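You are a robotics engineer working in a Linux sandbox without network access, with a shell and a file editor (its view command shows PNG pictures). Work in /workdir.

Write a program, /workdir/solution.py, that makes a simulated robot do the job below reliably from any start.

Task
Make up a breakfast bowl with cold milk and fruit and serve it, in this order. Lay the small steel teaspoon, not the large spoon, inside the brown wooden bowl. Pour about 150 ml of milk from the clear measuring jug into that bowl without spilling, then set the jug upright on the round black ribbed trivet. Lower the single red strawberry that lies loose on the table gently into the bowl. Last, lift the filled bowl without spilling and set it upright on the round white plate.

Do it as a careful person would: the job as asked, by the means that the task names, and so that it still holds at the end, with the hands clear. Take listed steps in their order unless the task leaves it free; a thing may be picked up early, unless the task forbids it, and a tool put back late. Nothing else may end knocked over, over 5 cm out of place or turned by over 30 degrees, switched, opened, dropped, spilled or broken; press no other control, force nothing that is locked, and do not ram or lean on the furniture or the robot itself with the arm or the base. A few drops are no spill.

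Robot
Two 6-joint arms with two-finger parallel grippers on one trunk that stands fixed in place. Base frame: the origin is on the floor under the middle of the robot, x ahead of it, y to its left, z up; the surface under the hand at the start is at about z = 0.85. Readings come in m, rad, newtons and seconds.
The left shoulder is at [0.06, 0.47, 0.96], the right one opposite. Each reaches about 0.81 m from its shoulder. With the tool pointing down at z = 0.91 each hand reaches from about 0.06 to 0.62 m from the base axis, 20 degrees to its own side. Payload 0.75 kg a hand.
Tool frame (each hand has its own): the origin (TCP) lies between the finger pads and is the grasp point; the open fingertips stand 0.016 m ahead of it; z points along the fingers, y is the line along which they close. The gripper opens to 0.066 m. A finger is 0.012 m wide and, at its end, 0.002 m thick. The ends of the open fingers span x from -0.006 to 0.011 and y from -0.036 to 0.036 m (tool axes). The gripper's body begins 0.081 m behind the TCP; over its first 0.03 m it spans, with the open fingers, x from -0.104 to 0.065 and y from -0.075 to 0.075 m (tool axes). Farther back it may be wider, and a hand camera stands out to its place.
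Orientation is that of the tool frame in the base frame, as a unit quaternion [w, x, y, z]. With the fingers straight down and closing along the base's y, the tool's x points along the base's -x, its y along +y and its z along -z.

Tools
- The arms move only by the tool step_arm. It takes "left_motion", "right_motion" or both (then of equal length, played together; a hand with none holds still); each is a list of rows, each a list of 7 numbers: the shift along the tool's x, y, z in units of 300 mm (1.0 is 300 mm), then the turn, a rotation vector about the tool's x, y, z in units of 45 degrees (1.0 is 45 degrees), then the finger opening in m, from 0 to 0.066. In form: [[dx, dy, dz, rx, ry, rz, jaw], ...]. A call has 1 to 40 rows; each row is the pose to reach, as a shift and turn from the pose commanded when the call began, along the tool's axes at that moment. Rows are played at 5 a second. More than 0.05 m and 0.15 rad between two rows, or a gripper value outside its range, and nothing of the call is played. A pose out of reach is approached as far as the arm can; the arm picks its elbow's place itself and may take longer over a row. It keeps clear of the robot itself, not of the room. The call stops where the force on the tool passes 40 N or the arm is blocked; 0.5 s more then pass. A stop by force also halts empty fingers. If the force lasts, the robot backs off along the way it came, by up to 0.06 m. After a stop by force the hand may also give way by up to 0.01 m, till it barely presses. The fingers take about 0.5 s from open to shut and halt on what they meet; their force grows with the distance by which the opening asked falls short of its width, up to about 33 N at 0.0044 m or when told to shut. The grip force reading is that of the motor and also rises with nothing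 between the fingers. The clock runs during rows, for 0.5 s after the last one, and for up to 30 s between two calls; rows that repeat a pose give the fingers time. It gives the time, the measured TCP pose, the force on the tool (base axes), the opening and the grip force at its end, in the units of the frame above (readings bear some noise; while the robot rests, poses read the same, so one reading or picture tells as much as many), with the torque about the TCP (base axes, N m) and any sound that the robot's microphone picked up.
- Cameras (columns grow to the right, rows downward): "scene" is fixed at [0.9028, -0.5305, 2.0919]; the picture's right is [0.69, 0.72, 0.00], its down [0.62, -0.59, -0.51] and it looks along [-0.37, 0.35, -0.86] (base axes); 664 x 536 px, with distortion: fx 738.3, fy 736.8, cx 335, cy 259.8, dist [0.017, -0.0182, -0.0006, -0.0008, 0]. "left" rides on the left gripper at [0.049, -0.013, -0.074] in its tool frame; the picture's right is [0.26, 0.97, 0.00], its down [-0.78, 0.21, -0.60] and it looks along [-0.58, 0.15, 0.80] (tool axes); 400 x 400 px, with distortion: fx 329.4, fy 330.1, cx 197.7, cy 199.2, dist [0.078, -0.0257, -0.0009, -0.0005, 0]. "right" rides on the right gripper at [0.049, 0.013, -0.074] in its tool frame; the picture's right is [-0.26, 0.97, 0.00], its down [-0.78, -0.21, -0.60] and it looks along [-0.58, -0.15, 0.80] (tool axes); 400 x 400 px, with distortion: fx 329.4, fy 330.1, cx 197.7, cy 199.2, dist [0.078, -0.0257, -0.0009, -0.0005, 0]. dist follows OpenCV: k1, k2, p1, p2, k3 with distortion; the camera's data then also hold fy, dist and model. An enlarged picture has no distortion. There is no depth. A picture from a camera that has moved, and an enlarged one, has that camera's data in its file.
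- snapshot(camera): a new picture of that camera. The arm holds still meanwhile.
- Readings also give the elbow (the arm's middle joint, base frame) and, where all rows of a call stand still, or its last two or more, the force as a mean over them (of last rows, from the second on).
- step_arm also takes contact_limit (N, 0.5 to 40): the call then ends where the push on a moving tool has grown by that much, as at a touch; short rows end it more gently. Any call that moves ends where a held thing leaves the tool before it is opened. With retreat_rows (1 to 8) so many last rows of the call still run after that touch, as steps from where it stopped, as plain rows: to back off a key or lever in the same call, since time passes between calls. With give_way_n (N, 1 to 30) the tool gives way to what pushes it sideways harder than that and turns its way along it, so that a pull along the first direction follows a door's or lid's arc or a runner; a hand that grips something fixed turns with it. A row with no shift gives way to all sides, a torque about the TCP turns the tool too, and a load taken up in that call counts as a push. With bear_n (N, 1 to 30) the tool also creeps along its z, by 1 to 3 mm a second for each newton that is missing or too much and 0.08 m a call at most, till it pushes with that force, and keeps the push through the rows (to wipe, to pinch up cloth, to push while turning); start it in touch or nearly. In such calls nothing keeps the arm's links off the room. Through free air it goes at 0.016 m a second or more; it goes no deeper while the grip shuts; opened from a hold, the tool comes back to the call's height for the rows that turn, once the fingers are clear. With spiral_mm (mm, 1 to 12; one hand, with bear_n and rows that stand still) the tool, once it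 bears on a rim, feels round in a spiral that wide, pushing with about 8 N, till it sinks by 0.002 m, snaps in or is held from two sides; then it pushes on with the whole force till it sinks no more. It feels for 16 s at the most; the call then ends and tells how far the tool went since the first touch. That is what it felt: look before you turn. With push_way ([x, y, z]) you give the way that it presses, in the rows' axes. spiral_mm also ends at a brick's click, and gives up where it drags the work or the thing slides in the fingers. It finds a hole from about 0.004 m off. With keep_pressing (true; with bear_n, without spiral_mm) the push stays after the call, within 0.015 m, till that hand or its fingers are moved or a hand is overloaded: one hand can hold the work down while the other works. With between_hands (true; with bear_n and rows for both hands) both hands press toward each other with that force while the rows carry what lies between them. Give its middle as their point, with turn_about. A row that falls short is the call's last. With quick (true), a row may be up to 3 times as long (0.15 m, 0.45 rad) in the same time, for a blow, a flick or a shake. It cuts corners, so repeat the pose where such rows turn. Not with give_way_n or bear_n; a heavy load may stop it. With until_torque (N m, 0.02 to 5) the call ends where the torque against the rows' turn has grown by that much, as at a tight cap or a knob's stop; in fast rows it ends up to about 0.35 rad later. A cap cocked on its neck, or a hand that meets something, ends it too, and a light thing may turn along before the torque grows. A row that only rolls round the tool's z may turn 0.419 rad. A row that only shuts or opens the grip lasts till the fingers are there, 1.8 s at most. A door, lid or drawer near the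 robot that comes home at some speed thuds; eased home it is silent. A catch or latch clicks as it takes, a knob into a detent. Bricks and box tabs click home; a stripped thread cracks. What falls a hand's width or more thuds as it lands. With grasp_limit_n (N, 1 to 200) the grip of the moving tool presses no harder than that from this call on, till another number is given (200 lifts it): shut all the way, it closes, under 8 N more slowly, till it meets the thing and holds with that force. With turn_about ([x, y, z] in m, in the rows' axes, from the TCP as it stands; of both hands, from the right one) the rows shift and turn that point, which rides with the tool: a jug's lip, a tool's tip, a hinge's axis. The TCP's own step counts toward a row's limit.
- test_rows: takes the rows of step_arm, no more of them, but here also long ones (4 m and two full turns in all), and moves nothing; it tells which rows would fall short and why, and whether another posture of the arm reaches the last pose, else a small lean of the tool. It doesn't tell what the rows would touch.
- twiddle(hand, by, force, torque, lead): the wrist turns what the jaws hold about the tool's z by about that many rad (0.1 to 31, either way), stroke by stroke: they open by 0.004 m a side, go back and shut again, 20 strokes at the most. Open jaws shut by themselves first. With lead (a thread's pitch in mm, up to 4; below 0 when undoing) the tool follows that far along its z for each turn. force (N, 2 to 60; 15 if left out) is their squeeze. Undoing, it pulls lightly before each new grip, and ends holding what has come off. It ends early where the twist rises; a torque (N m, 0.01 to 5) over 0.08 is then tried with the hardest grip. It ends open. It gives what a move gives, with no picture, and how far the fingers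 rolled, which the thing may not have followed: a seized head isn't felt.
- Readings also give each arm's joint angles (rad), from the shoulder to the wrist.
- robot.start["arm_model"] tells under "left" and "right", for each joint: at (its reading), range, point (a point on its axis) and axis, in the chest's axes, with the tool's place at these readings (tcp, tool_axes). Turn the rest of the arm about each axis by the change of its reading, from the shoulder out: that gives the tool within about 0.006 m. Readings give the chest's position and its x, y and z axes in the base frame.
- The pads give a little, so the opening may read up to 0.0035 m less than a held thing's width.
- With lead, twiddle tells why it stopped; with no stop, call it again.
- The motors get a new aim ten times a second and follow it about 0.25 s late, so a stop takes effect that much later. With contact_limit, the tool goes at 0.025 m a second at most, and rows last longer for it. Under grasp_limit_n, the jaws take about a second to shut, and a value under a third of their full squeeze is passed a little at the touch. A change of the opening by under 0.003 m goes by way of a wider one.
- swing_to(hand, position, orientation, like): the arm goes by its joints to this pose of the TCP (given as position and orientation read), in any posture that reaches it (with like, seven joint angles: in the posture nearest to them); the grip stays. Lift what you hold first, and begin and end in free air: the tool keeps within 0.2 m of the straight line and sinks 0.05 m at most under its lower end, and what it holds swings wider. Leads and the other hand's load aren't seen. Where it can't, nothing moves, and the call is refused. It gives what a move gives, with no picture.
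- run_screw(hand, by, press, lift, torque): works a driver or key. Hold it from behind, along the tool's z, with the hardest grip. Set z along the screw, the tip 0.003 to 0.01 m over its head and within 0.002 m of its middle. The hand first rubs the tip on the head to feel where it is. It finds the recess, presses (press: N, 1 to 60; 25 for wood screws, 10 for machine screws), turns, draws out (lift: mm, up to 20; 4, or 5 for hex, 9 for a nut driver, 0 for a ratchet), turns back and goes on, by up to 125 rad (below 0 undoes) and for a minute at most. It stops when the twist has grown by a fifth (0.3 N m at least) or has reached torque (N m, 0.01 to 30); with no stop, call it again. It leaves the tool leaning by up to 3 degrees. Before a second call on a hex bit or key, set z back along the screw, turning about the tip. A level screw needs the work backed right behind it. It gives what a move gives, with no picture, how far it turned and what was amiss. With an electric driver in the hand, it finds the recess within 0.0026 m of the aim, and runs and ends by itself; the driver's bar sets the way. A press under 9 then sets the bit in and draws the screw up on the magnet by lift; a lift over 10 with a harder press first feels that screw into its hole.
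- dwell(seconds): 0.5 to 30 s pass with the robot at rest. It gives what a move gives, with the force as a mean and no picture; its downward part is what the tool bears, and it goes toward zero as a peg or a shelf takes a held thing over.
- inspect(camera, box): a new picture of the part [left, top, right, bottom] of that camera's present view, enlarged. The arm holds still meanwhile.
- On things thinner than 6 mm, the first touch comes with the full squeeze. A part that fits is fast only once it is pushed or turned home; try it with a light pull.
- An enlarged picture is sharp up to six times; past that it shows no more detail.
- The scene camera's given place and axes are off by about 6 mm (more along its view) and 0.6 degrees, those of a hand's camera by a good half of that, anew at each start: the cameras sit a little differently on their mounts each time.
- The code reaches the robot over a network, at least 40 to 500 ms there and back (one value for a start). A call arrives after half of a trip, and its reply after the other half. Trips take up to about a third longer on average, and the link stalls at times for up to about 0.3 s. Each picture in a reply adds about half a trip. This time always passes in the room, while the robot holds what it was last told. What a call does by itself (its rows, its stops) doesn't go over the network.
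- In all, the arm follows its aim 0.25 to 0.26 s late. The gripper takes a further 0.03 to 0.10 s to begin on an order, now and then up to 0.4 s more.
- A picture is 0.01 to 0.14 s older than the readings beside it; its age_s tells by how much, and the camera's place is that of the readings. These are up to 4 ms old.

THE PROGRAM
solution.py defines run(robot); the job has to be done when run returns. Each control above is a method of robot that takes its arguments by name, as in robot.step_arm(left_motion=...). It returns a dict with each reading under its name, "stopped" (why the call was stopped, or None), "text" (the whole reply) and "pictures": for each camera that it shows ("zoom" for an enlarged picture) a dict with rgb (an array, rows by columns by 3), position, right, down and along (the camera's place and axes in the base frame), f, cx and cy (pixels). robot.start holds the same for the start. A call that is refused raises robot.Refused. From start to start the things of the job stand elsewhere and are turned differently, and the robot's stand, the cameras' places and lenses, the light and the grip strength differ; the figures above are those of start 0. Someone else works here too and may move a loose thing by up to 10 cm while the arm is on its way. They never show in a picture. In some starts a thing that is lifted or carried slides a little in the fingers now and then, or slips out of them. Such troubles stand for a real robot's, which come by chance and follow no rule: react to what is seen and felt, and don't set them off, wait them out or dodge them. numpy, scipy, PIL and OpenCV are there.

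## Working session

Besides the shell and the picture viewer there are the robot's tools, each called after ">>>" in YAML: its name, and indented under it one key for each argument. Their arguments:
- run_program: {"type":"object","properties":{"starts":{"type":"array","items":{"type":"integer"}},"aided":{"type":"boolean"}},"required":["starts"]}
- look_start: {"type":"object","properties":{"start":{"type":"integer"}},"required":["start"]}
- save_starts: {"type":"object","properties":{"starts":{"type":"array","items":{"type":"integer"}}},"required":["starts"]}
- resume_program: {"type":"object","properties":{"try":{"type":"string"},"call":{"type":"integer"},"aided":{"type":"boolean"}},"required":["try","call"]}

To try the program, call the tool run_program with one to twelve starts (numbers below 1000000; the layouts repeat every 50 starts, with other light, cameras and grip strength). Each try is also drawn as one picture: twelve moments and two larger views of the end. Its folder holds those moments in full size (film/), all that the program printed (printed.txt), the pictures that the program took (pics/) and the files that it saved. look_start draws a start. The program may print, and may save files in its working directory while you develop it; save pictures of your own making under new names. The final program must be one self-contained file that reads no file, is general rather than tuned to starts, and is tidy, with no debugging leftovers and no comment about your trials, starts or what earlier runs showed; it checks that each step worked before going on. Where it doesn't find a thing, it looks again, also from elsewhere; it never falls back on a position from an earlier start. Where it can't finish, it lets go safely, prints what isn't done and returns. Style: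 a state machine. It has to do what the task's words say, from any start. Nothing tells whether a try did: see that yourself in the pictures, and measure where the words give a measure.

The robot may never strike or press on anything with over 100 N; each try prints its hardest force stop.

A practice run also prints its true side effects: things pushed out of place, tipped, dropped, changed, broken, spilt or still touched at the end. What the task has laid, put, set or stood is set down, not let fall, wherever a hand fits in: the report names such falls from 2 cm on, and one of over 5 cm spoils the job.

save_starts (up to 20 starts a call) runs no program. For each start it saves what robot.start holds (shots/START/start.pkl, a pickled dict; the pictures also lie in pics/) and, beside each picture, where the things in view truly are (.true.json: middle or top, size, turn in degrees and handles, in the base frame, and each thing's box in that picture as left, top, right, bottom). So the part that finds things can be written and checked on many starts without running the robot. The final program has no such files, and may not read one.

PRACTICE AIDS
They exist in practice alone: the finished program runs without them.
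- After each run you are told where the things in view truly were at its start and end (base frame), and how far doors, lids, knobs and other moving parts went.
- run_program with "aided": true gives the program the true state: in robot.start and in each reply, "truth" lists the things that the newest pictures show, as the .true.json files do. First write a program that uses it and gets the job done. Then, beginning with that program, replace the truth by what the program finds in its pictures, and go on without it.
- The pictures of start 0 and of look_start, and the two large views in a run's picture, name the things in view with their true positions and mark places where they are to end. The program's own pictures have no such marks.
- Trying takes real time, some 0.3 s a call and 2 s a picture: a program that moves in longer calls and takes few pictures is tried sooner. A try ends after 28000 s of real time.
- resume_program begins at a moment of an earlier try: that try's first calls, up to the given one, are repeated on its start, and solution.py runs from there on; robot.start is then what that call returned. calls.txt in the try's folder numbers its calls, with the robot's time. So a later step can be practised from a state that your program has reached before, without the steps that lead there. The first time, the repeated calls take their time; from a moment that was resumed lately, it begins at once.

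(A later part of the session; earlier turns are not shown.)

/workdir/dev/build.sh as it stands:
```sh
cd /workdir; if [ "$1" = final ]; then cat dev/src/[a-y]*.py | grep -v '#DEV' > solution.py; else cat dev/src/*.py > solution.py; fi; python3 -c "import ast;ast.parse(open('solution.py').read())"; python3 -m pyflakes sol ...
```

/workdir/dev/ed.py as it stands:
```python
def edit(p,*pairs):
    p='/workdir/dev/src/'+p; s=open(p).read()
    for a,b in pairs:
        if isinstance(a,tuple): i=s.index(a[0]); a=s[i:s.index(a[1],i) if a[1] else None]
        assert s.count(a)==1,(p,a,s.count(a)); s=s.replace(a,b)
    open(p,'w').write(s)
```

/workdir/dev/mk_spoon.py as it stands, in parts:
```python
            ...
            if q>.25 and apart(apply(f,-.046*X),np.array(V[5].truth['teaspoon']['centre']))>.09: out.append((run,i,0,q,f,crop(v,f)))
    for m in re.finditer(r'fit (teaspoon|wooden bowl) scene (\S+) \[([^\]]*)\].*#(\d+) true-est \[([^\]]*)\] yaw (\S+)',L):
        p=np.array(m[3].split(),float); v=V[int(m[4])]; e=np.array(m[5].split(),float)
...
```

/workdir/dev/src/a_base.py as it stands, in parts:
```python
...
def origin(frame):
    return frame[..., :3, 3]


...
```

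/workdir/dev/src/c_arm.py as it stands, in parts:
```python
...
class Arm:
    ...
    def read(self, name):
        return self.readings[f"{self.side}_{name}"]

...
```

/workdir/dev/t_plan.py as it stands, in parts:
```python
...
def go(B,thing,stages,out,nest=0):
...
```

```bash
cd /workdir && cat dev/src/e_job.py
```

```text
# ---------------------------------------------------------------- the job

class State(Enum):
    SURVEY = "look over the counter"
    FETCH_BOWL = "pick up the bowl to move it within easy reach"
    PARK_BOWL = "set the bowl down within easy reach"
    CHECK_SPOON = "see where the teaspoon is"
    TAKE_SPOON = "pick up the teaspoon"
    LAY_SPOON = "lay the teaspoon in the bowl"
    CHECK_JUG = "see where the jug is"
    TAKE_JUG = "pick up the jug"
    POUR = "pour the milk"
    STAND_JUG = "set the jug on the trivet"
    CHECK_BERRY = "see where the strawberry is"
    TAKE_BERRY = "pick up the strawberry"
    LOWER_BERRY = "lower the strawberry into the bowl"
    CHECK_BOWL = "see where the bowl is"
    TAKE_BOWL = "lift the bowl"
    SERVE = "set the bowl on the plate"
    DONE = "done"

    @property
    def is_check(self):
        return self.name.startswith("CHECK")


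class Breakfast:
    """The state machine. Each state's method does its step and returns the next state.

    The work on a thing begins and ends in its CHECK state, which alone leads on to the next
    thing. After trouble, a state is tried again if the thing is still held; else its CHECK is.
    """

    PORTION = 150
    VISITS = 9
    CLEAR = 1.13  # A sighting that counts less than this calls for a look from elsewhere.

    def __init__(self, robot):
        self.robot = robot
        readings = dict(robot.start)
        self.arms = [Arm(robot, side, readings) for side in ("left", "right")]
        self.plate, self.trivet = bases = Plate(), Trivet()
        self.bowl, self.jug = Bowl(*bases), Jug(*bases)
        self.berry, self.spoon = Strawberry(*bases, self.bowl), Teaspoon(*bases, self.bowl)
        self.things = self.plate, self.trivet, self.bowl, self.jug, self.berry, self.spoon
        self.planner = Planner(self.arms, self.things)
        self.overview = View(robot.start["pictures"]["scene"])
        self.checkpoint = State.SURVEY
        self.visits = Counter()
        self.missed_from = []
        self.poured = 0

    def run(self):
        state = State.SURVEY
        while state is not State.DONE:
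            LOG('==', state.name, self.arm.readings['time'], 'cpu', _time.process_time(), 'wall', _time.time() - _t0)  #DEV
            self.visits[state] += 1
            if state.is_check:
                self.checkpoint = state
            if self.visits[state] > self.VISITS:
                return self.give_up(state)
            try:
                state = getattr(self, state.name.lower())()
            except (Trouble, self.robot.Refused) as trouble:
                print(f"While trying to {state.value}: {trouble}.")
                LOG('TROUBLE', trouble); self.zoom(origin(self.arm.tool), 0.2); LOG('   picture', len(_kept) - 1)  #DEV
                if not self.arm.load:
                    state = self.checkpoint
        print(f"Breakfast is served, with about {self.poured:.0f} ml of milk.")

    def give_up(self, state):
        for step in (self.put_back, self.clear):
            try:
                step()
            except (Trouble, self.robot.Refused) as trouble:
                print(f"While giving up: {trouble}.")
        states = list(State)
        left = states[max(states.index(state), states.index(self.checkpoint)):-1]
        print("Not done: " + "; ".join(step.value for step in left if not step.is_check) + ".")

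    # -- the states

    def survey(self):
        first = [(arm.mounted(self.robot.snapshot(camera=arm.side)["pictures"][arm.side]), arm.q, arm.read_tool)
                 for arm in self.arms]
        self.clear()
        tiles = table_grid([0.36, 0.72], [-0.34, 0, 0.36]).reshape(-1, 3)
        counter = CounterMap([self.zoom(place, 0.24) for place in tiles])
        for arm, sighting in zip(self.arms, first):
            arm.counter = counter
            arm.learn(*sighting)
        return State.CHECK_SPOON

    def fetch_bowl(self):
        return State.PARK_BOWL if self.take(self.bowl, self.spare_stage()) else self.checkpoint

    def park_bowl(self):
        self.set_down(self.bring(None, self.spare_stage)[-1])
        return self.checkpoint

    def check_spoon(self):
        self.clear()
        self.find(self.bowl, self.spoon)
        return State.CHECK_JUG if self.spoon.lies_on(self.bowl, 0.05) else State.TAKE_SPOON

    def take_spoon(self):
        return State.LAY_SPOON if self.take(self.spoon, self.spoon_stage()) else State.FETCH_BOWL

    def lay_spoon(self):
        self.lay_in_bowl(self.spoon_stage)
        return State.CHECK_SPOON

    def check_jug(self):
        self.clear()
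        self.find(self.bowl, self.jug)
        return State.CHECK_BERRY if self.jug.lies_on(self.trivet, 0.03) and not self.thirsty else State.TAKE_JUG

    def take_jug(self):
        self.find(self.trivet)
        stages = [self.pouring_stage()] * self.thirsty + [self.trivet_stage()]
        return State.POUR if self.take(self.jug, *stages) else State.FETCH_BOWL

    def pour(self):
        if not self.thirsty:
            return State.STAND_JUG
        frames = self.bring(self.bowl, self.pouring_stage, self.trivet_stage)
        spot = frames[0] @ inverse(tipped(0))
        try:
            self.look_from_above(self.idle_arm, self.bowl.place, shunned=self.planner.swept(self.arm, frames))
            self.tip(spot, 50, 0.09)
            self.arm.move(spot @ tipped(50) @ self.arm.grip)
            angle = 50
            for limit in (73, 77, 81):
                if self.thirsty:
                    angle = self.dose(spot, angle, limit)
            self.tip(spot, 0, 0.09)
        except Trouble:
            if self.arm.load:
                self.tip(spot, 0, 0.12)
            raise
        finally:
            self.travel(self.idle_arm, self.idle_arm.parked)
        if self.thirsty:
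            raise Trouble("too little milk came")
        return State.STAND_JUG

    def stand_jug(self):
        self.set_down(self.bring(self.trivet, self.trivet_stage)[-1])
        return State.CHECK_JUG

    def check_berry(self):
        self.clear()
        self.find(self.bowl, self.berry)
        return State.CHECK_BOWL if self.berry.lies_on(self.bowl, 0.05) else State.TAKE_BERRY

    def take_berry(self):
        return State.LOWER_BERRY if self.take(self.berry, self.berry_stage()) else State.FETCH_BOWL

    def lower_berry(self):
        self.lay_in_bowl(self.berry_stage)
        return State.CHECK_BERRY

    def check_bowl(self):
        self.clear()
        self.find(self.bowl)
        return State.DONE if self.bowl.lies_on(self.plate, 0.02) else State.TAKE_BOWL

    def take_bowl(self):
        self.find(self.plate)
        return State.SERVE if self.take(self.bowl, self.plate_stage()) else State.FETCH_BOWL

    def serve(self):
        self.set_down(self.bring(self.plate, self.plate_stage)[-1])
        return State.CHECK_BOWL

    # -- where things are to go

    def spoon_stage(self):
        """Scoop on the bowl's floor and handle on its rim, not end on to the scene camera."""
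        leaning = shift((0.0135, 0, 0.02)) @ turn(Y, rad(27))
        headings = ALL_ROUND[ALL_ROUND[:, :3, 0] @ heading(bearing(self.bowl.place - self.overview.eye)) < 0.8]
        frames = combine(shift(self.bowl.place), headings, leaning, turn(X, rad([0, -15, 15])))
        return descents(frames, 0.075), self.bowl

    def pouring_stage(self):
        return combine(shift(self.bowl.place), ALL_ROUND)[:, None] @ tipped(np.arange(0, 80, 13)), None

    def trivet_stage(self):
        return descents(self.jug.resting(shift(self.trivet.place) @ ALL_ROUND), 0.036), self.trivet

    def berry_stage(self):
        """Dipping into the milk, beside the spoon or just over its scoop."""
        places = [(-0.006, side * 0.02, 0.035) for side in (1, -1)] + [(0.01, side * 0.018, 0.037) for side in (1, -1)]
        frames = combine(shift(self.bowl.place), turn(Z, bearing(self.spoon.frame[:3, 0])),
                         shift(places + [(0.008, 0, 0.04)]), ALL_ROUND[::2], turn(X, rad([0, -15, 15, -30, 30])),
                         shift((-0.005, 0, -0.015)))
        return descents(frames, 0.072), self.bowl

    def plate_stage(self):
        return descents(self.bowl.resting(shift(self.plate.place) @ ALL_ROUND), 0.035), self.plate

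    def spare_place(self):
        """Where the bowl would have the most room about it, near the middle of both arms' reach."""
        middle = np.array([0.45, 0, TABLE])
        places = middle + offsets(0.015, 6)
        free = self.planner.distance(apply(shift(places), Bowl.HULL), self.arm, [self.bowl, *self.bowl.contents])
        return places[np.argmin(apart(places, middle) - 1.5 * np.minimum(free, 0.08) - 5 * np.minimum(free, 0.03))]

    def spare_stage(self):
        return descents(shift(self.spare_place()) @ ALL_ROUND, 0.035), None

    # -- seeing

    @property
    def idle_arm(self):
        return self.arms[self.arm is self.arms[0]]

    @property
    def clouds(self):
        return [cloud for arm in self.arms for cloud in arm.clouds()]

    def zoom(self, place, radius=0.15):
        """An enlarged picture of the scene around that place."""
        middle, half = self.overview.project(place + 0.03 * Z), radius / self.overview.footprint(place)
        size = np.array(self.overview.rgb.shape[1::-1])
        box = np.r_[np.clip(middle - half, 0, size - 60), np.clip(middle + half, 60, size)]
        reply = self.robot.inspect(camera="scene", box=box.astype(int).tolist())
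        KEEP('zoom', View(reply["pictures"]["zoom"]), reply, self.arm.carried if self.arm.load else None)  #DEV
        return View(reply["pictures"]["zoom"])

    def spot(self, thing, view, enlarge, best=1.0):
        """Seeks the thing where it was last, then all over the picture; returns what the best sighting counts."""
        def guesses():
            if thing.frame is not None:
                yield thing.frame
            yield from thing.candidates(view)
            yield from (base.frame for base in thing.bases[::-1] if base.frame is not None)

        found = None
        for guess in guesses():
            close = self.zoom(origin(guess)) if enlarge else view
            frame, sure = thing.fit(close, guess)
            if sure > 0.5 * thing.SURE and apart(origin(frame), origin(guess)) > 0.012:
                frame, sure = thing.fit(close, frame)
            LOG('   fit', thing.name, 'scene' if enlarge else 'hand', sure, origin(frame), FMT(gap(guess, frame)), TRUE(thing, frame))  #DEV
            if sure * thing.weight(frame) > best:
                best, found = sure * thing.weight(frame), frame
            if best > (1.2 if enlarge else 1.4):
                break
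        if found is not None:
            thing.put(found)
        return best

    def glance(self, *wanted):
        """Brings the things up to date from the scene camera; returns what each wanted one's sighting counts."""
        view, counts = View(self.robot.snapshot(camera="scene")["pictures"]["scene"]), {}
        for thing in self.things:
            if thing in (self.plate, self.trivet) and {self.bowl, self.jug} & set(thing.contents):
                continue
            if thing in wanted:
                counts[thing] = self.spot(thing, view, True)
            elif thing is not self.arm.load and not thing.lies_on(self.bowl):
                if thing.frame is None or thing.missing([view], self.clouds):
                    self.spot(thing, view, True)
        return counts

    def look_from_above(self, arm, place, like=None, shunned=None):
        posture = self.planner.vantage(arm, place, arm.parked if like is None else like, shunned)
        if posture is not None:
            self.travel(arm, posture)
        return arm.look()

    def find(self, *wanted):
        """Finds these things, with the hand cameras where the scene camera does not show them clearly."""
        last = {thing: thing.frame for thing in wanted}
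        for thing, best in self.glance(*wanted).items():
            places = [origin(frame) for frame in (thing.frame, last[thing]) if frame is not None]
            places += list(table_grid([0.33, 0.55], [-0.01, -0.26, 0.24]).reshape(-1, 3))
            while places and best < self.CLEAR:
                place = places.pop(0)
                arm = self.idle_arm if self.arm.load else self.arms[int(place[1] < 0)]
                best = self.spot(thing, self.look_from_above(arm, place), False, best)
                self.travel(arm, arm.parked)
            if best <= 1:
                raise Trouble(f"the {thing.name} is not to be seen")

    def gone(self, thing):
        """Whether the hand's and the scene camera show that the thing has left its place.

        Missing it twice from the same spot only means that it is hard to see from there.
        """
        views = [self.arm.look(), self.zoom(thing.place)]
        spot = origin(self.arm.tool)
        LOG('   gone?', TRUE(thing, thing.frame))  #DEV
        thing.doubted = thing.missing(views, self.clouds) and all(norm(spot - old) > 0.006 for old in self.missed_from)
        if thing.doubted:
            self.missed_from.append(spot)
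        return thing.doubted

    # -- pouring

    @property
    def thirsty(self):
        return bool(self.poured < self.PORTION - 13)

    def tip(self, spot, end, speed):
        for _ in range(4):
            start = np.degrees(np.arccos(min(self.arm.carried[2, 2], 1)))
            angles = np.linspace(start, end, 2 + int(abs(end - start) / 4))[1:]
            if self.arm.follow(spot @ tipped(angles) @ self.arm.grip, speed):
                return
        raise Trouble("the arm is held up")

    def dose(self, spot, angle, limit):
        """Tips the jug on step by step, and back while the last of the portion is still on its way."""
        self.measure_milk()
        enough = self.poured + 0.83 * (self.PORTION - self.poured)
        self.tip(spot, angle, 0.05)
        while self.poured < enough and angle < limit:
            angle += np.interp(self.poured, [0, 15, 80, 110], [2.5, 1.8, 1.4, 0.8])
            self.tip(spot, angle, 0.05)
            self.measure_milk()
            LOG('   pour', angle, 'ml', self.poured, 't', self.arm.readings['time'], TRUE(self.jug, self.arm.carried))  #DEV
        self.tip(spot, 50, 0.15)
        self.arm.note(self.robot.dwell(seconds=3))
        self.measure_milk()
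        LOG('   settled', self.poured)  #DEV
        return angle

    def measure_milk(self):
        """Reads the amount in the bowl off the milk's edge, seen by two cameras."""
        levels, scores = np.arange(0.009, 0.05, 0.0002), []
        for view in (self.zoom(self.bowl.place, 0.1), self.idle_arm.look()):
            frame, sure = self.bowl.fit(view, self.bowl.frame)
            if sure > 0.6 * self.bowl.SURE and apart(origin(frame), self.bowl.place) < 0.02:
                scores.append(self.bowl.milk_scores(view, origin(frame), levels))
                LOG('      milk', sure, FMT(gap(self.bowl.frame, frame)), scores[-1].max(), levels[scores[-1].argmax()])  #DEV
        if not scores:
            raise Trouble("the bowl is no longer under the spout")
        if np.sum(scores, 0).max() > 0.2 + 0.05 * len(scores):
            self.poured = self.bowl.millilitres(levels[np.sum(scores, 0).argmax()])
            self.jug.fill(Jug.FULL - self.poured)

    # -- handling

    def travel(self, arm, goal):
        """Takes the empty hand to a posture, over whatever is in between."""
        for _ in range(4):
            if np.abs(arm.q - goal).max() < 0.08:
                return
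            up, across, down = self.planner.transit(arm, goal)
            if np.abs(across[:, 4]).min() > 0.15:
                arm.play(np.r_[up, across, down])
            elif arm.play(up) and arm.swing(across[-1]):
                arm.play(down)
        raise Trouble("the arm is held up")

    def clear(self):
        """Backs the hands off along their fingers, takes them out of the way and opens them."""
        for arm in self.arms:
            if arm.jaw < OPEN:
                arm.back_off(arm.tool @ shift(Z, -APPROACH))
            self.travel(arm, arm.parked)
            if arm.jaw < OPEN:
                arm.set_jaw(OPEN)

    def take(self, thing, *stages):
        """Grips the thing to suit the stages to come and lifts it; False if the bowl should be moved first."""
        if not self.arm.load:
            cost, arm, grip, posture = self.planner.take(thing, stages)
            if cost > TIGHT and self.visits[State.FETCH_BOWL] < 2 and apart(self.spare_place(), self.bowl.place) > 0.03:
                return False
            if arm is None:
                raise Trouble(f"there is no way to hold the {thing.name} that will do")
            LOG('   plan', cost, arm.side, 'lean', np.degrees(np.arccos(-grip[2, 2])), 'cam up', grip[2, 0], posture)  #DEV
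            self.arm = arm
            if grip[2, 2] > -0.7:  # A hand that lies this flat sees too little counter to tell where it is.
                self.look_from_above(arm, thing.place, like=posture)
            self.travel(arm, arm.solve(thing.frame @ grip @ shift(Z, -APPROACH), np.sign(posture[4])))
            arm.look()
            arm.set_jaw(thing.JAWS[0])
            for short, within, speed in ((APPROACH - 0.01, 0.004, 0.08), (0.03, 0.002, 0.06), (0, 0.0015, 0.04)):
                arm.move(thing.frame @ grip @ shift(Z, -short), within, speed)
                if self.gone(thing):
                    raise Trouble(f"the {thing.name} is no longer where it was")
            LOG('   at grasp', FMT(gap(thing.frame @ grip, arm.tool)))  #DEV
            arm.grasp(thing, grip)
        self.arm.move(shift(Z, LIFT) @ thing.frame @ self.arm.grip, 0.005, 0.04)
        self.zoom(thing.place); LOG('   lifted', TRUE(thing, self.arm.carried), self.arm.read('opening'))  #DEV
        return True

    def bring(self, target, *stages):
        """Carries the held thing to the start of the first stage, wherever its target now is."""
        arm, thing = self.arm, self.arm.load
        self.glance()
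        cost, frames, way = self.planner.deliver(arm, thing, arm.grip, arm.q, arm.carried, [stage() for stage in stages])
        if not np.isfinite(cost):
            self.put_back()
            raise Trouble(f"the {thing.name} has to be held in another way")
        LOG('   carry', cost, 'height', (arm.kin.forward(way) @ inverse(arm.grip))[:, 2, 3].max() - TABLE + arm.error.at(arm.q)[2])  #DEV
        for part in np.split(way, [2 * len(way) // 3]):  # The second part makes up for the sag on the first.
            if not arm.play(part, thing.SPEED):
                raise Trouble("the arm is held up")
            LOG('   part', FMT(gap(arm.kin.forward(part[-1]), arm.read_tool)), 'bend', part[-1][2] - arm.kin.crook)  #DEV
        arm.move(frames[0] @ arm.grip, 0.006, thing.SPEED, slack=0.02)
        self.zoom(origin(self.arm.carried)); LOG('   brought', TRUE(self.arm.load, self.arm.carried), self.arm.read('opening'))  #DEV
        if target and self.gone(target):
            before = target.place
            self.find(target)
            if apart(target.place, before) > 0.006:
                raise Trouble(f"the {target.name} has moved")
        return frames

    def lay_in_bowl(self, stage):
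        goal = self.bring(self.bowl, stage)[-1] @ self.arm.grip
        self.arm.move(shift(Z, 0.014) @ goal, 0.007, 0.05)
        self.arm.move(goal, 0.0035, 0.03)
        self.let_go(rise=0.05)

    def set_down(self, frame):
        """Lowers the held thing until what is under it keeps the hand from sinking, and lets go."""
        arm, unmet = self.arm, 0
        goal = frame @ arm.grip
        arm.move(shift(Z, 0.02) @ goal, 0.003, 0.04)
        for _ in range(16):
            height = origin(arm.tool)[2]
            arm.follow((shift(Z, height - 0.004 - goal[2, 3]) @ goal)[None], 0.03)
            unmet = max(0, unmet + 0.003 - height + origin(arm.tool)[2])
            LOG('      down', FMT(gap(goal, arm.tool)), unmet, arm.read('contact_force'))  #DEV
            if unmet > 0.008 + 0.6 * max(height - goal[2, 3], 0):
                break
        self.zoom(origin(frame)); LOG('   set down', TRUE(arm.load, arm.carried))  #DEV
        self.let_go()

    def put_back(self):
        """Sets the held thing down where it was taken, or else where it is."""
        arm, thing = self.arm, self.arm.load
        if thing:
            way, cost = self.planner.carry(arm, thing, arm.grip, arm.q, arm.carried, shift(Z, LIFT) @ thing.frame)
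            if np.isfinite(cost):
                arm.play(way, thing.SPEED)
            self.set_down(thing.resting(arm.carried))

    def let_go(self, rise=0.0):
        if self.arm.load:
            _t, _tool = self.arm.load, self.arm.tool  #DEV
            self.arm.release(rise)
            self.zoom(_t.place); LOG('   opened', FMT(gap(_tool, self.arm.tool)), TRUE(_t, _tool @ inverse(self.arm.grip)))  #DEV


def run(robot):
    try:  #DEV
        Breakfast(robot).run()  #DEV
    finally:  #DEV
        DUMP()  #DEV
    return  #DEV
    Breakfast(robot).run()
```

```bash
cd /workdir && for d in runs/013_* runs/014_*; do echo -n "$d: "; grep -B1 "set down" $d/log.txt | grep -v '^--' | awk '{ if ($1=="down") printf "[z %s F %s] ", $4, $(NF); else printf "%s | ", $0 }' | sed 's/   set down//g; s/true-est//g'; echo; done
```

```text
runs/013_start108: [z -2.7 F 11.5]]  #82  [4 9 3] yaw 1 tilt 1/0.3 | [z -1.5 F 24.1]]  #114  [2 13 1] yaw -82 tilt 0/0.7 | 
runs/013_start109: [z -0.1 F 11.7]]  #74  [18 0 -0] yaw 0 tilt 0/0.5 | [z -1.2 F 16.1]]  #106  [2 11 -0] yaw -118 tilt 0/0.8 | 
runs/013_start112: [z -2.1 F 11.9]]  #75  [2 -7 3] yaw -1 tilt 1/0.7 | [z -7.7 F 23.6]]  #107  [2 -9 9] yaw -94 tilt 4/0.2 | 
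runs/013_start114: [z -0.8 F 8.5]]  #71  [18 6 1] yaw 3 tilt 1/0.5 | [z -15.2 F 19.3]]  #103  [10 2 17] yaw 69 tilt 6/0.7 | 
runs/013_start116: [z -1.9 F 9.6]]  #66  [-0 -11 1] yaw 0 tilt 0/0.8 | [z -3.3 F 21.0]]  #108  [9 -13 2] yaw 87 tilt 1/0.8 | 
runs/013_start118: [z -0.8 F 11.5]]  #80  [-2 -7 0] yaw -1 tilt 0/0.7 | [z -15.2 F 26.3]]  #112  [-14 -8 16] yaw 98 tilt 4/0.7 | 
runs/013_start119: 
runs/013_start127: [z 14.3 F 1.1]]  #87  [2 5 -7] yaw 2 tilt 4/0.3 | [z -1.4 F 21.8]]  #119  [-6 6 1] yaw -85 tilt 0/1.1 | 
runs/013_start130: [z 0.0 F 9.5]]  #68  [5 -11 -0] yaw 0 tilt 1/0.5 | [z -10.9 F 29.7]]  #100  [-14 -7 13] yaw -167 tilt 5/0.6 | 
runs/013_start133: [z -1.3 F 11.6]]  #78  [-9 2 2] yaw 4 tilt 0/0.6 | [z -0.9 F 18.5]]  #110  [-8 8 -0] yaw -92 tilt 0/0.6 | 
runs/013_start138: [z 4.8 F 17.8]]  #69  [23 33 -5] yaw 3 tilt 0/0.9 | [z -1.5 F 22.0]]  #101  [12 20 0] yaw -91 tilt 0/0.7 | 
runs/013_start144: [z -1.4 F 9.4]]  #77  [-31 2 2] yaw -5 tilt 0/0.6 | [z 6.6 F 20.1]]  #109  [-12 4 -8] yaw -61 tilt 1/0.9 | 
runs/014_start119: [z -0.2 F 10.2]]  #75  [5 17 1] yaw -0 tilt 0/0.8 | [z -3.5 F 20.7]]  #108  [-0 11 3] yaw 4 tilt 0/0.6 | 
runs/014_start120: [z 9.0 F 9.6]]  #68  [-5 -5 -9] yaw 0 tilt 1/0.3 | [z -4.3 F 22.3]]  #101  [-12 4 3] yaw 6 tilt 0/0.7 | 
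runs/014_start121: [z 2.7 F 13.7]]  #75  [-1 7 -3] yaw -2 tilt 0/0.7 | [z -1.3 F 16.3]]  #90  [-8 14 1] yaw -80 tilt 0/0.8 | [z -3.6 F 23.1]]  #121  [-10 14 2] yaw -78 tilt 0/0.7 | 
runs/014_start122: [z 1.2 F 10.4]]  #74  [-4 15 -0] yaw -1 tilt 0/0.8 | [z -3.1 F 24.1]]  #107  [-7 12 1] yaw -1 tilt 1/0.9 | 
runs/014_start123: [z 10.1 F 2.9]]  #76  [10 4 -3] yaw -3 tilt 2/0.4 | [z -11.5 F 28.2]]  #109  [14 9 13] yaw 171 tilt 4/0.5 | 
runs/014_start124: [z 0.2 F 10.6]]  #74  [-1 -9 -0] yaw 3 tilt 0/0.8 | [z 5.7 F 27.5]]  #107  [10 -2 -6] yaw -79 tilt 2/0.4 | 
runs/014_start126: [z -0.2 F 9.8]]  #22  [5 -6 0] yaw -1 tilt 1/0.1 | [z -0.7 F 14.2]]  #36  [3 -6 1] yaw -78 tilt 0/0.7 | [z -1.1 F 12.9]]  #96  [3 -4 1] yaw 2 tilt 0/0.2 | [z -1.8 F 19.8]]  #129  [2 -5 0] yaw -79 tilt 0/0.7 | 
runs/014_start128: [z 15.2 F 10.9]]  #77  [-2 -5 -15] yaw -1 tilt 2/0.5 | [z -0.7 F 14.3]]  #92  [-14 -0 1] yaw -91 tilt 0/0.3 | [z -6.4 F 22.4]]  #123  [-15 -1 6] yaw -91 tilt 3/0.6 | 
runs/014_start132: 
runs/014_start134: [z -0.0 F 12.4]]  #77  [1 3 1] yaw 1 tilt 0/0.6 | [z -16.5 F 35.7]]  #110  [-5 0 18] yaw -16 tilt 7/0.9 | 
runs/014_start143: [z 1.2 F 12.4]]  #67  [-18 -3 -1] yaw 0 tilt 1/0.5 | [z -1.6 F 17.2]]  #82  [-17 -4 1] yaw -3 tilt 0/0.6 | [z -5.3 F 20.5]]  #113  [-16 -2 6] yaw -1 tilt 2/0.6 | 
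runs/014_start191: [z -1.0 F 17.1]]  #40  [-15 5 1] yaw 136 tilt 0/0.6 | [z -1.4 F 12.4]]  #82  [-3 12 1] yaw -1 tilt 0/0.5 | [z -1.5 F 17.5]]  #115  [-11 -1 0] yaw 131 tilt 0/0.8 | 
```

```bash
cd /workdir && awk '/== SERVE/,0' runs/014_start134/log.txt | grep -v present | cut -c1-200 | head -50
```

```text
== SERVE 367.8 cpu 60.6815 wall 1919.5568
   carry 0.3263 height 0.0433
      step right [ 0.363 -0.352  0.948] [0.9 -1.7 3.3 | 0.7 -0.8 -0.1] [-3.0, -2.2, -5.4]
   brought #107 true-est [-3 1 -7] yaw -14 tilt 5/1.1 0.0059
   right look 124 err [0.6 -2.0 -2.5 | -2.3 -0.5 -1.8] new [1.0 0.2 0.7 | -0.1 -0.3 -0.2] sd [2.4 2.1 3.9 | 0.4 0.2 0.2]
   gone? #109 true-est [-2 2 0] yaw -120 tilt 0/0.0
      step right [ 0.363 -0.352  0.933] [-0.1 0.4 3.1 | 0.1 -0.4 -0.0] [1.3, -1.3, 5.1]
      step right [ 0.363 -0.352  0.933] [-0.2 0.3 0.7 | 0.1 -0.4 -0.0] [1.4, 1.6, 5.6]
      step right [ 0.363 -0.352  0.93 ] [-0.0 0.6 -1.5 | 0.4 0.2 -0.3] [0.7, 2.1, 4.5]
      down [-0.0 0.6 15.2 | 0.4 0.2 -0.3] 0 [0.7, 2.1, 4.5]
      step right [ 0.363 -0.352  0.924] [0.2 0.4 -1.2 | 0.1 0.4 -0.2] [1.5, 1.0, 5.4]
      down [0.2 0.4 10.0 | 0.1 0.4 -0.2] 0 [1.5, 1.0, 5.4]
      step right [ 0.363 -0.352  0.919] [0.3 0.2 -0.5 | 0.2 -0.4 0.3] [0.4, -0.1, 9.0]
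      down [0.3 0.2 5.5 | 0.2 -0.4 0.3] 0 [0.4, -0.1, 9.0]
      step right [ 0.363 -0.352  0.914] [0.6 0.1 -0.2 | -0.3 -0.4 0.0] [0.1, -1.7, 8.8]
      down [0.6 0.1 1.3 | -0.3 -0.4 0.0] 0 [0.1, -1.7, 8.8]
      step right [ 0.363 -0.352  0.91 ] [0.3 0.7 1.1 | 0.2 -0.2 0.1] [-2.7, 0.0, 11.4]
      down [0.3 0.7 -1.5 | 0.2 -0.2 0.1] 0.0001 [-2.7, 0.0, 11.4]
      step right [ 0.363 -0.352  0.907] [0.8 0.7 2.9 | 0.4 -0.5 0.2] [-1.9, 0.2, 17.4]
      down [0.8 0.7 -2.6 | 0.4 -0.5 0.2] 0.002 [-1.9, 0.2, 17.4]
      step right [ 0.363 -0.352  0.906] [1.5 1.0 2.4 | 0.2 -0.9 -0.2] [-1.6, -1.5, 19.7]
      down [1.5 1.0 -4.3 | 0.2 -0.9 -0.2] 0.0034 [-1.6, -1.5, 19.7]
      step right [ 0.363 -0.352  0.905] [0.9 0.5 -0.3 | 0.3 -0.2 0.2] [-2.1, 1.0, 18.2]
      down [0.9 0.5 -8.6 | 0.3 -0.2 0.2] 0.0021 [-2.1, 1.0, 18.2]
      step right [ 0.363 -0.352  0.9  ] [0.8 0.5 0.3 | 0.2 0.1 -0.2] [0.2, -0.4, 20.7]
      down [0.8 0.5 -12.3 | 0.2 0.1 -0.2] 0.0013 [0.2, -0.4, 20.7]
      step right [ 0.363 -0.352  0.897] [1.4 0.8 2.8 | -0.2 -0.2 0.2] [0.3, -2.0, 23.5]
      down [1.4 0.8 -13.6 | -0.2 -0.2 0.2] 0.0031 [0.3, -2.0, 23.5]
      step right [ 0.363 -0.352  0.895] [1.8 1.0 2.1 | 0.3 -0.7 -0.0] [1.1, 1.9, 28.8]
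      down [1.8 1.0 -15.5 | 0.3 -0.7 -0.0] 0.0042 [1.1, 1.9, 28.8]
      step right [ 0.363 -0.352  0.893] [1.6 0.7 3.4 | 0.3 -0.9 0.1] [-0.7, -0.8, 29.9]
      down [1.6 0.7 -16.1 | 0.3 -0.9 0.1] 0.0066 [-0.7, -0.8, 29.9]
      step right [ 0.363 -0.352  0.893] [1.5 0.5 3.6 | 0.5 -0.7 -0.3] [-3.5, -1.5, 35.7]
      down [1.5 0.5 -16.5 | 0.5 -0.7 -0.3] 0.0092 [-3.5, -1.5, 35.7]
   set down #110 true-est [-5 0 18] yaw -16 tilt 7/0.9
      step right [ 0.36  -0.354  0.916] [-5.4 -2.4 -7.8 | -0.1 1.9 0.0] [0.5, 0.4, -10.4]
   opened [-9.6 -4.8 11.6 | -0.1 1.9 0.0] #111 true-est [-18 -6 15] yaw -17 tilt 0/0.9
== CHECK_BOWL 404.6 cpu 61.6214 wall 2090.2366
      step right [ 0.342 -0.365  0.976] [-1.0 -0.9 -1.3 | -0.1 0.2 -0.2] [0.7, 1.5, -10.8]
   fit wooden bowl scene 0.6694 [ 0.416 -0.326  0.857] [-14.3 -6.3 0.0 | 0.0 0.0 0.0] #112 true-est [-4 0 -0] yaw -17 tilt 0/0.0
```

```bash
cd /workdir && python3 - <<'E'
exec(open('dev/ed.py').read())
edit('e_job.py',("""            if unmet > 0.008 + 0.6 * max(height - goal[2, 3], 0):
""","""            above = origin(arm.tool)[2] - goal[2, 3]
            if above < -0.003 or unmet > 0.008 + 0.6 * max(above, 0):
"""),("""Lowers the held thing until what is under it keeps the hand from sinking, and lets go.""","""Lowers the held thing to this frame, or until what is under it bears it, and lets go."""))
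E
sh dev/build.sh; nproc; cat dev/t_plan.py; (time python3 dev/t_plan.py "range(0,25)" > /tmp/p1.txt) 2>&1 | grep real & python3 dev/t_plan.py "range(25,50)" > /tmp/p2.txt; wait; cat /tmp/p1.txt /tmp/p2.txt | cut -c1-220
```

```text
1682 solution.py
2
exec(open('/workdir/dev/env.py').read())
class Fake: pass
def world(s):
    r=Fake(); r.start=shot(s); T=truth(s); B=Breakfast(r)
    for a in B.arms: setq(a,a.parked)
    for n,t in zip(('side plate','trivet','wooden bowl','measuring jug','strawberry','teaspoon'),B.things): t.frame=tframe(T[n])
    return B
def setq(a,q):
    F=a.kin.forward(q); a.readings.update({a.side+'_joint angles':a.kin.reading(q),a.side+'_position':origin(F),a.side+'_orientation':np.roll(Rotation.from_matrix(F[:3,:3]).as_quat(),1)})
def go(B,thing,stages,out,nest=0):
    P=B.planner; t0=time.time(); c,arm,G,q=P.take(thing,stages)
    if c>TIGHT and not nest and apart(B.spare_place(),B.bowl.place)>.03:
        p=B.bowl.place; out.append(f'FETCH c{c:.0f} {B.spare_place()[:2]}'); go(B,B.bowl,[B.spare_stage()],out,1)
        return go(B,thing,{B.spoon:[B.spoon_stage()],B.jug:[B.pouring_stage(),B.trivet_stage()],B.berry:[B.berry_stage()],B.bowl:[B.plate_stage()]}[thing],out,1)
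    if arm is None: out.append(f'{thing.name} NONE'); thing.put(thing.resting(stages[-1][0][0,-1])); return
    q=arm.solve(shift(Z,LIFT)@thing.frame@G,np.sign(q[4])); start=shift(Z,LIFT)@thing.frame; b=int(np.sign(q[4])); t1=time.time()-t0; h=[]
    for k,(st,su) in enumerate(stages):
        e,fr,way=P.deliver(arm,thing,G,q,start,stages[k:]); q=way[-1]; start=fr[0]; h.append(int(1000*((arm.kin.forward(way)@inverse(G))[:,2,3].max()-TABLE)))
        if su is None and thing is B.jug:
            setq(arm,q); w=B.arms[arm is B.arms[0]]; spot=fr[0]@inverse(tipped(0)); arm.load,arm.grip=thing,G; v=P.vantage(w,B.bowl.place,w.parked,P.swept(arm,fr)); setq(w,v); d=9; el=np.degrees(np.arcsin(unit(apply(w.tool,np.array([.049,0,-.074]))-B.bowl.place)[2]))
            def pts(a): return np.r_[apply(a.tool,a.hand(.06)),P.limbs(a.tool,a.kin.chain(a.q)[1])]
            for f in fr:
                setq(arm,arm.solve(f@G,b)); d=min(d,norm(np.r_[pts(arm),apply(f,thing.HULL)][:,None]-pts(w),axis=-1).min())
            h.append('w%d el%d sh%.1f'%(d*1000,el,B.overview.shows(B.bowl.place+ring(.057,.028),arm.clouds()[:-1]+w.clouds()))); arm.load=None; setq(arm,arm.parked); setq(w,w.parked)
    out.append('%s %s%d c%.1f lean%d h%s %.0fs'%(thing.name[:3],arm.side[0],b,c,np.degrees(np.arccos(-G[2,2]))+.1,str(h).replace("'",''),t1)); thing.put(thing.resting(fr[-1]))
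if __name__=='__main__':
  which=sys.argv[2] if len(sys.argv)>2 else 'sjbw'
  for s in eval(sys.argv[1]):
    B=world(s); out=[]
    go(B,B.spoon,[B.spoon_stage()],out)
    if 'j' in which: go(B,B.jug,[B.pouring_stage(),B.trivet_stage()],out)
    else: B.jug.put(B.jug.resting(B.trivet.frame))
    if 'b' in which: go(B,B.berry,[B.berry_stage()],out)
    if 'w' in which: go(B,B.bowl,[B.plate_stage()],out)
    print(s,' | '.join(out),flush=True)
real	3m32.278s
0 tea r1 c0.6 lean0 h[95] 1s | jug l1 c0.8 lean52 h[40, w127 el48 sh1.0, 54] 1s | str r1 c1.2 lean18 h[97] 1s | woo r1 c0.3 lean13 h[42] 1s
1 tea l1 c2.7 lean30 h[95] 1s | jug l-1 c1.7 lean76 h[40, w152 el47 sh1.0, 54] 8s | str r1 c2.1 lean18 h[97] 1s | woo r1 c0.3 lean13 h[42] 1s
2 tea r1 c0.5 lean0 h[95] 1s | jug l1 c0.8 lean42 h[40, w120 el47 sh1.0, 54] 1s | str r1 c0.8 lean18 h[97] 2s | woo r1 c0.3 lean13 h[42] 2s
3 tea r1 c0.2 lean15 h[95] 0s | jug l-1 c1.1 lean76 h[40, w149 el47 sh1.0, 54] 2s | str r1 c1.1 lean35 h[97] 1s | woo r1 c0.3 lean13 h[42] 1s
4 tea r1 c0.8 lean15 h[95] 1s | jug l1 c1.3 lean42 h[40, w129 el47 sh1.0, 54] 7s | str r1 c0.8 lean18 h[97] 1s | woo r1 c0.3 lean13 h[42] 1s
5 tea l1 c0.5 lean15 h[95] 0s | jug l1 c0.6 lean42 h[40, w120 el47 sh1.0, 54] 1s | str r1 c2.3 lean18 h[99] 1s | woo r1 c0.3 lean22 h[42] 1s
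6 tea l1 c0.4 lean0 h[95] 0s | jug l1 c1.2 lean42 h[40, w141 el47 sh1.0, 54] 2s | str r-1 c0.9 lean35 h[97] 2s | woo r1 c0.3 lean13 h[42] 2s
7 tea r1 c0.4 lean0 h[95] 0s | jug l1 c2.3 lean52 h[60, w123 el47 sh1.0, 54] 8s | str r1 c1.3 lean18 h[97] 1s | woo r1 c0.3 lean13 h[42] 1s
8 tea r1 c0.3 lean0 h[95] 0s | jug l-1 c3.8 lean76 h[40, w128 el47 sh1.0, 54] 9s | str r1 c0.7 lean18 h[97] 2s | woo r1 c0.3 lean13 h[42] 2s
9 tea r1 c1.6 lean15 h[95] 0s | jug l1 c1.8 lean52 h[40, w121 el47 sh1.0, 54] 1s | str r1 c1.5 lean35 h[97] 1s | woo r1 c0.3 lean22 h[42] 1s
10 tea l1 c0.2 lean0 h[95] 0s | jug l1 c0.8 lean52 h[40, w131 el47 sh1.0, 54] 2s | str r1 c2.3 lean35 h[97] 2s | woo r1 c0.3 lean13 h[42] 1s
11 tea r1 c2.3 lean15 h[95] 1s | jug l1 c1.3 lean76 h[40, w125 el48 sh1.0, 54] 1s | str r1 c2.1 lean35 h[97] 1s | woo r1 c0.5 lean38 h[42] 1s
12 tea r1 c1.0 lean15 h[95] 1s | jug l-1 c1.1 lean52 h[40, w147 el47 sh1.0, 54] 4s | str r1 c1.3 lean18 h[97] 1s | woo r1 c0.3 lean13 h[42] 2s
13 tea r1 c0.5 lean0 h[95] 0s | jug l-1 c1.1 lean76 h[40, w149 el47 sh1.0, 54] 1s | str r1 c0.8 lean18 h[97] 1s | woo r1 c0.3 lean13 h[42] 1s
14 tea l1 c2.3 lean15 h[95] 1s | jug l-1 c2.0 lean76 h[40, w167 el49 sh1.0, 54] 2s | str r1 c2.3 lean35 h[97] 1s | woo r1 c0.4 lean22 h[42] 1s
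15 tea l1 c0.4 lean0 h[95] 0s | jug l1 c1.2 lean42 h[40, w138 el47 sh1.0, 54] 16s | str r1 c1.0 lean35 h[97] 1s | woo r1 c0.3 lean13 h[42] 1s
16 tea r1 c0.6 lean0 h[95] 1s | jug l-1 c1.2 lean76 h[40, w135 el47 sh0.8, 54] 1s | str r1 c0.9 lean35 h[97] 1s | woo r1 c0.3 lean13 h[42] 2s
17 tea r1 c2.2 lean15 h[95] 1s | jug l1 c1.1 lean42 h[40, w117 el48 sh1.0, 54] 5s | str r1 c1.2 lean35 h[97] 1s | woo r1 c0.4 lean22 h[42] 1s
18 tea r1 c1.0 lean0 h[95] 1s | jug l1 c1.0 lean42 h[40, w120 el47 sh1.0, 54] 3s | str r1 c1.3 lean18 h[97] 0s | woo r1 c0.3 lean13 h[42] 1s
19 tea r1 c0.4 lean15 h[95] 0s | jug l-1 c2.8 lean76 h[40, w121 el61 sh1.0, 54] 3s | str r1 c1.1 lean35 h[97] 1s | woo r1 c0.3 lean13 h[42] 1s
20 tea r1 c0.2 lean15 h[95] 0s | jug l1 c1.2 lean64 h[40, w128 el47 sh1.0, 54] 7s | str r1 c1.0 lean18 h[97] 1s | woo r1 c0.3 lean13 h[42] 1s
21 tea r1 c1.9 lean15 h[95] 1s | jug l1 c1.0 lean76 h[40, w167 el49 sh1.0, 54] 1s | str r1 c1.3 lean35 h[97] 1s | woo r1 c0.3 lean22 h[42] 1s
22 tea r1 c0.4 lean15 h[95] 0s | jug l-1 c0.9 lean52 h[40, w118 el59 sh1.0, 54] 1s | str r1 c1.0 lean35 h[97] 1s | woo r1 c0.3 lean13 h[42] 2s
23 tea r1 c0.7 lean0 h[95] 0s | jug l1 c1.5 lean52 h[40, w133 el47 sh1.0, 54] 2s | str r1 c0.7 lean18 h[97] 1s | woo r1 c0.3 lean13 h[42] 2s
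24 tea l1 c0.6 lean15 h[95] 0s | jug l1 c0.8 lean64 h[40, w120 el46 sh1.0, 54] 1s | str r1 c1.8 lean0 h[96] 0s | woo r1 c0.3 lean13 h[42] 1s
25 tea l1 c3.3 lean15 h[95] 1s | jug l1 c2.6 lean52 h[40, w132 el47 sh1.0, 54] 16s | str r1 c3.2 lean35 h[99] 1s | woo r1 c0.7 lean38 h[42] 1s
26 tea r1 c1.3 lean15 h[95] 1s | jug l-1 c1.6 lean76 h[40, w147 el47 sh1.0, 54] 5s | str r1 c1.2 lean18 h[97] 1s | woo r1 c0.3 lean13 h[42] 1s
27 tea l1 c0.5 lean15 h[95] 1s | jug l1 c2.2 lean42 h[40, w120 el47 sh1.0, 54] 2s | str r1 c1.5 lean18 h[97] 1s | woo r1 c0.3 lean13 h[42] 2s
28 tea r1 c2.1 lean15 h[95] 0s | jug l1 c1.5 lean42 h[40, w117 el48 sh1.0, 54] 4s | str r1 c2.2 lean35 h[97] 1s | woo r1 c0.5 lean22 h[42] 1s
29 tea r1 c3.2 lean15 h[95] 4s | jug l1 c1.6 lean42 h[40, w129 el47 sh1.0, 54] 20s | str r1 c1.9 lean18 h[97] 2s | woo r1 c0.3 lean13 h[42] 1s
30 tea r1 c1.5 lean15 h[95] 1s | jug l1 c4.3 lean64 h[60, w142 el47 sh0.8, 54] 3s | str r1 c2.3 lean18 h[99] 0s | woo r1 c0.3 lean13 h[42] 1s
31 tea r1 c0.4 lean0 h[95] 0s | jug l1 c0.9 lean42 h[40, w120 el47 sh1.0, 54] 1s | str r1 c0.8 lean18 h[97] 1s | woo r1 c0.3 lean13 h[42] 1s
32 tea l1 c0.3 lean15 h[95] 0s | jug l1 c0.6 lean42 h[40, w122 el47 sh1.0, 54] 1s | str r1 c1.5 lean35 h[97] 1s | woo r1 c0.3 lean13 h[42] 1s
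33 tea l1 c0.4 lean0 h[95] 0s | jug l1 c0.9 lean42 h[60, w122 el47 sh0.9, 54] 1s | str l1 c1.0 lean35 h[97] 1s | woo r1 c0.3 lean22 h[42] 1s
34 tea r1 c0.2 lean0 h[95] 0s | jug l1 c3.8 lean42 h[40, w120 el47 sh1.0, 54] 10s | str r1 c0.9 lean35 h[97] 1s | woo r1 c0.3 lean13 h[42] 1s
35 tea l1 c0.3 lean15 h[95] 0s | jug l1 c0.8 lean42 h[40, w122 el47 sh1.0, 54] 1s | str r1 c1.6 lean35 h[97] 2s | woo r1 c0.3 lean13 h[42] 1s
36 tea r1 c2.3 lean15 h[95] 0s | jug l-1 c1.7 lean76 h[40, w132 el47 sh1.0, 54] 1s | str r1 c2.1 lean35 h[97] 0s | woo r1 c0.4 lean22 h[42] 1s
37 tea r1 c0.3 lean0 h[95] 0s | jug l-1 c2.1 lean76 h[40, w147 el47 sh1.0, 54] 1s | str r1 c0.8 lean18 h[97] 1s | woo r1 c0.3 lean13 h[42] 2s
38 tea l1 c0.3 lean15 h[95] 0s | jug l1 c0.6 lean42 h[40, w120 el47 sh0.4, 54] 1s | str r1 c1.0 lean35 h[97] 1s | woo r1 c0.3 lean13 h[42] 2s
39 tea r1 c0.6 lean15 h[95] 1s | jug l1 c0.9 lean42 h[40, w129 el47 sh0.8, 54] 2s | str r-1 c0.8 lean35 h[97] 1s | woo r1 c0.3 lean13 h[42] 1s
40 tea r1 c0.5 lean15 h[95] 1s | jug l1 c1.2 lean42 h[40, w138 el47 sh1.0, 54] 22s | str r1 c1.2 lean18 h[97] 1s | woo r1 c0.3 lean13 h[41] 1s
41 tea l1 c2.1 lean15 h[95] 0s | jug l-1 c3.8 lean64 h[40, w135 el47 sh1.0, 54] 15s | str r1 c6.8 lean35 h[99] 0s | woo r1 c1.3 lean38 h[42] 4s
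42 tea l1 c0.2 lean0 h[95] 0s | jug l1 c0.6 lean42 h[40, w122 el47 sh1.0, 54] 1s | str r1 c1.4 lean35 h[97] 1s | woo r1 c0.3 lean13 h[42] 1s
43 tea r1 c0.9 lean0 h[95] 0s | jug l-1 c2.1 lean76 h[40, w152 el47 sh1.0, 54] 6s | str r1 c1.5 lean35 h[96] 1s | woo r1 c0.3 lean13 h[42] 1s
44 tea r1 c1.4 lean15 h[95] 0s | jug l-1 c7.0 lean76 h[40, w144 el46 sh0.8, 54] 2s | str r1 c1.3 lean35 h[97] 1s | woo r1 c0.3 lean22 h[42] 1s
45 tea r1 c0.8 lean0 h[95] 1s | jug l1 c1.1 lean64 h[40, w120 el46 sh1.0, 54] 5s | str r1 c1.6 lean18 h[97] 1s | woo r1 c0.3 lean13 h[41] 1s
46 tea r1 c0.3 lean15 h[95] 0s | jug l1 c0.8 lean42 h[40, w120 el47 sh1.0, 54] 1s | str r1 c0.7 lean18 h[97] 1s | woo r1 c0.3 lean13 h[42] 1s
47 tea l1 c0.1 lean0 h[95] 0s | jug l1 c0.6 lean42 h[40, w122 el47 sh1.0, 54] 1s | str r1 c2.7 lean35 h[97] 1s | woo r1 c0.3 lean22 h[42] 1s
48 tea r1 c0.7 lean15 h[95] 1s | jug l-1 c1.1 lean52 h[40, w147 el47 sh1.0, 54] 3s | str r-1 c1.6 lean35 h[97] 1s | woo r1 c0.3 lean13 h[42] 1s
49 tea r1 c0.4 lean0 h[95] 0s | jug l1 c0.6 lean42 h[40, w122 el47 sh0.8, 54] 1s | str r-1 c0.7 lean35 h[97] 1s | woo r1 c0.3 lean13 h[42] 1s
```

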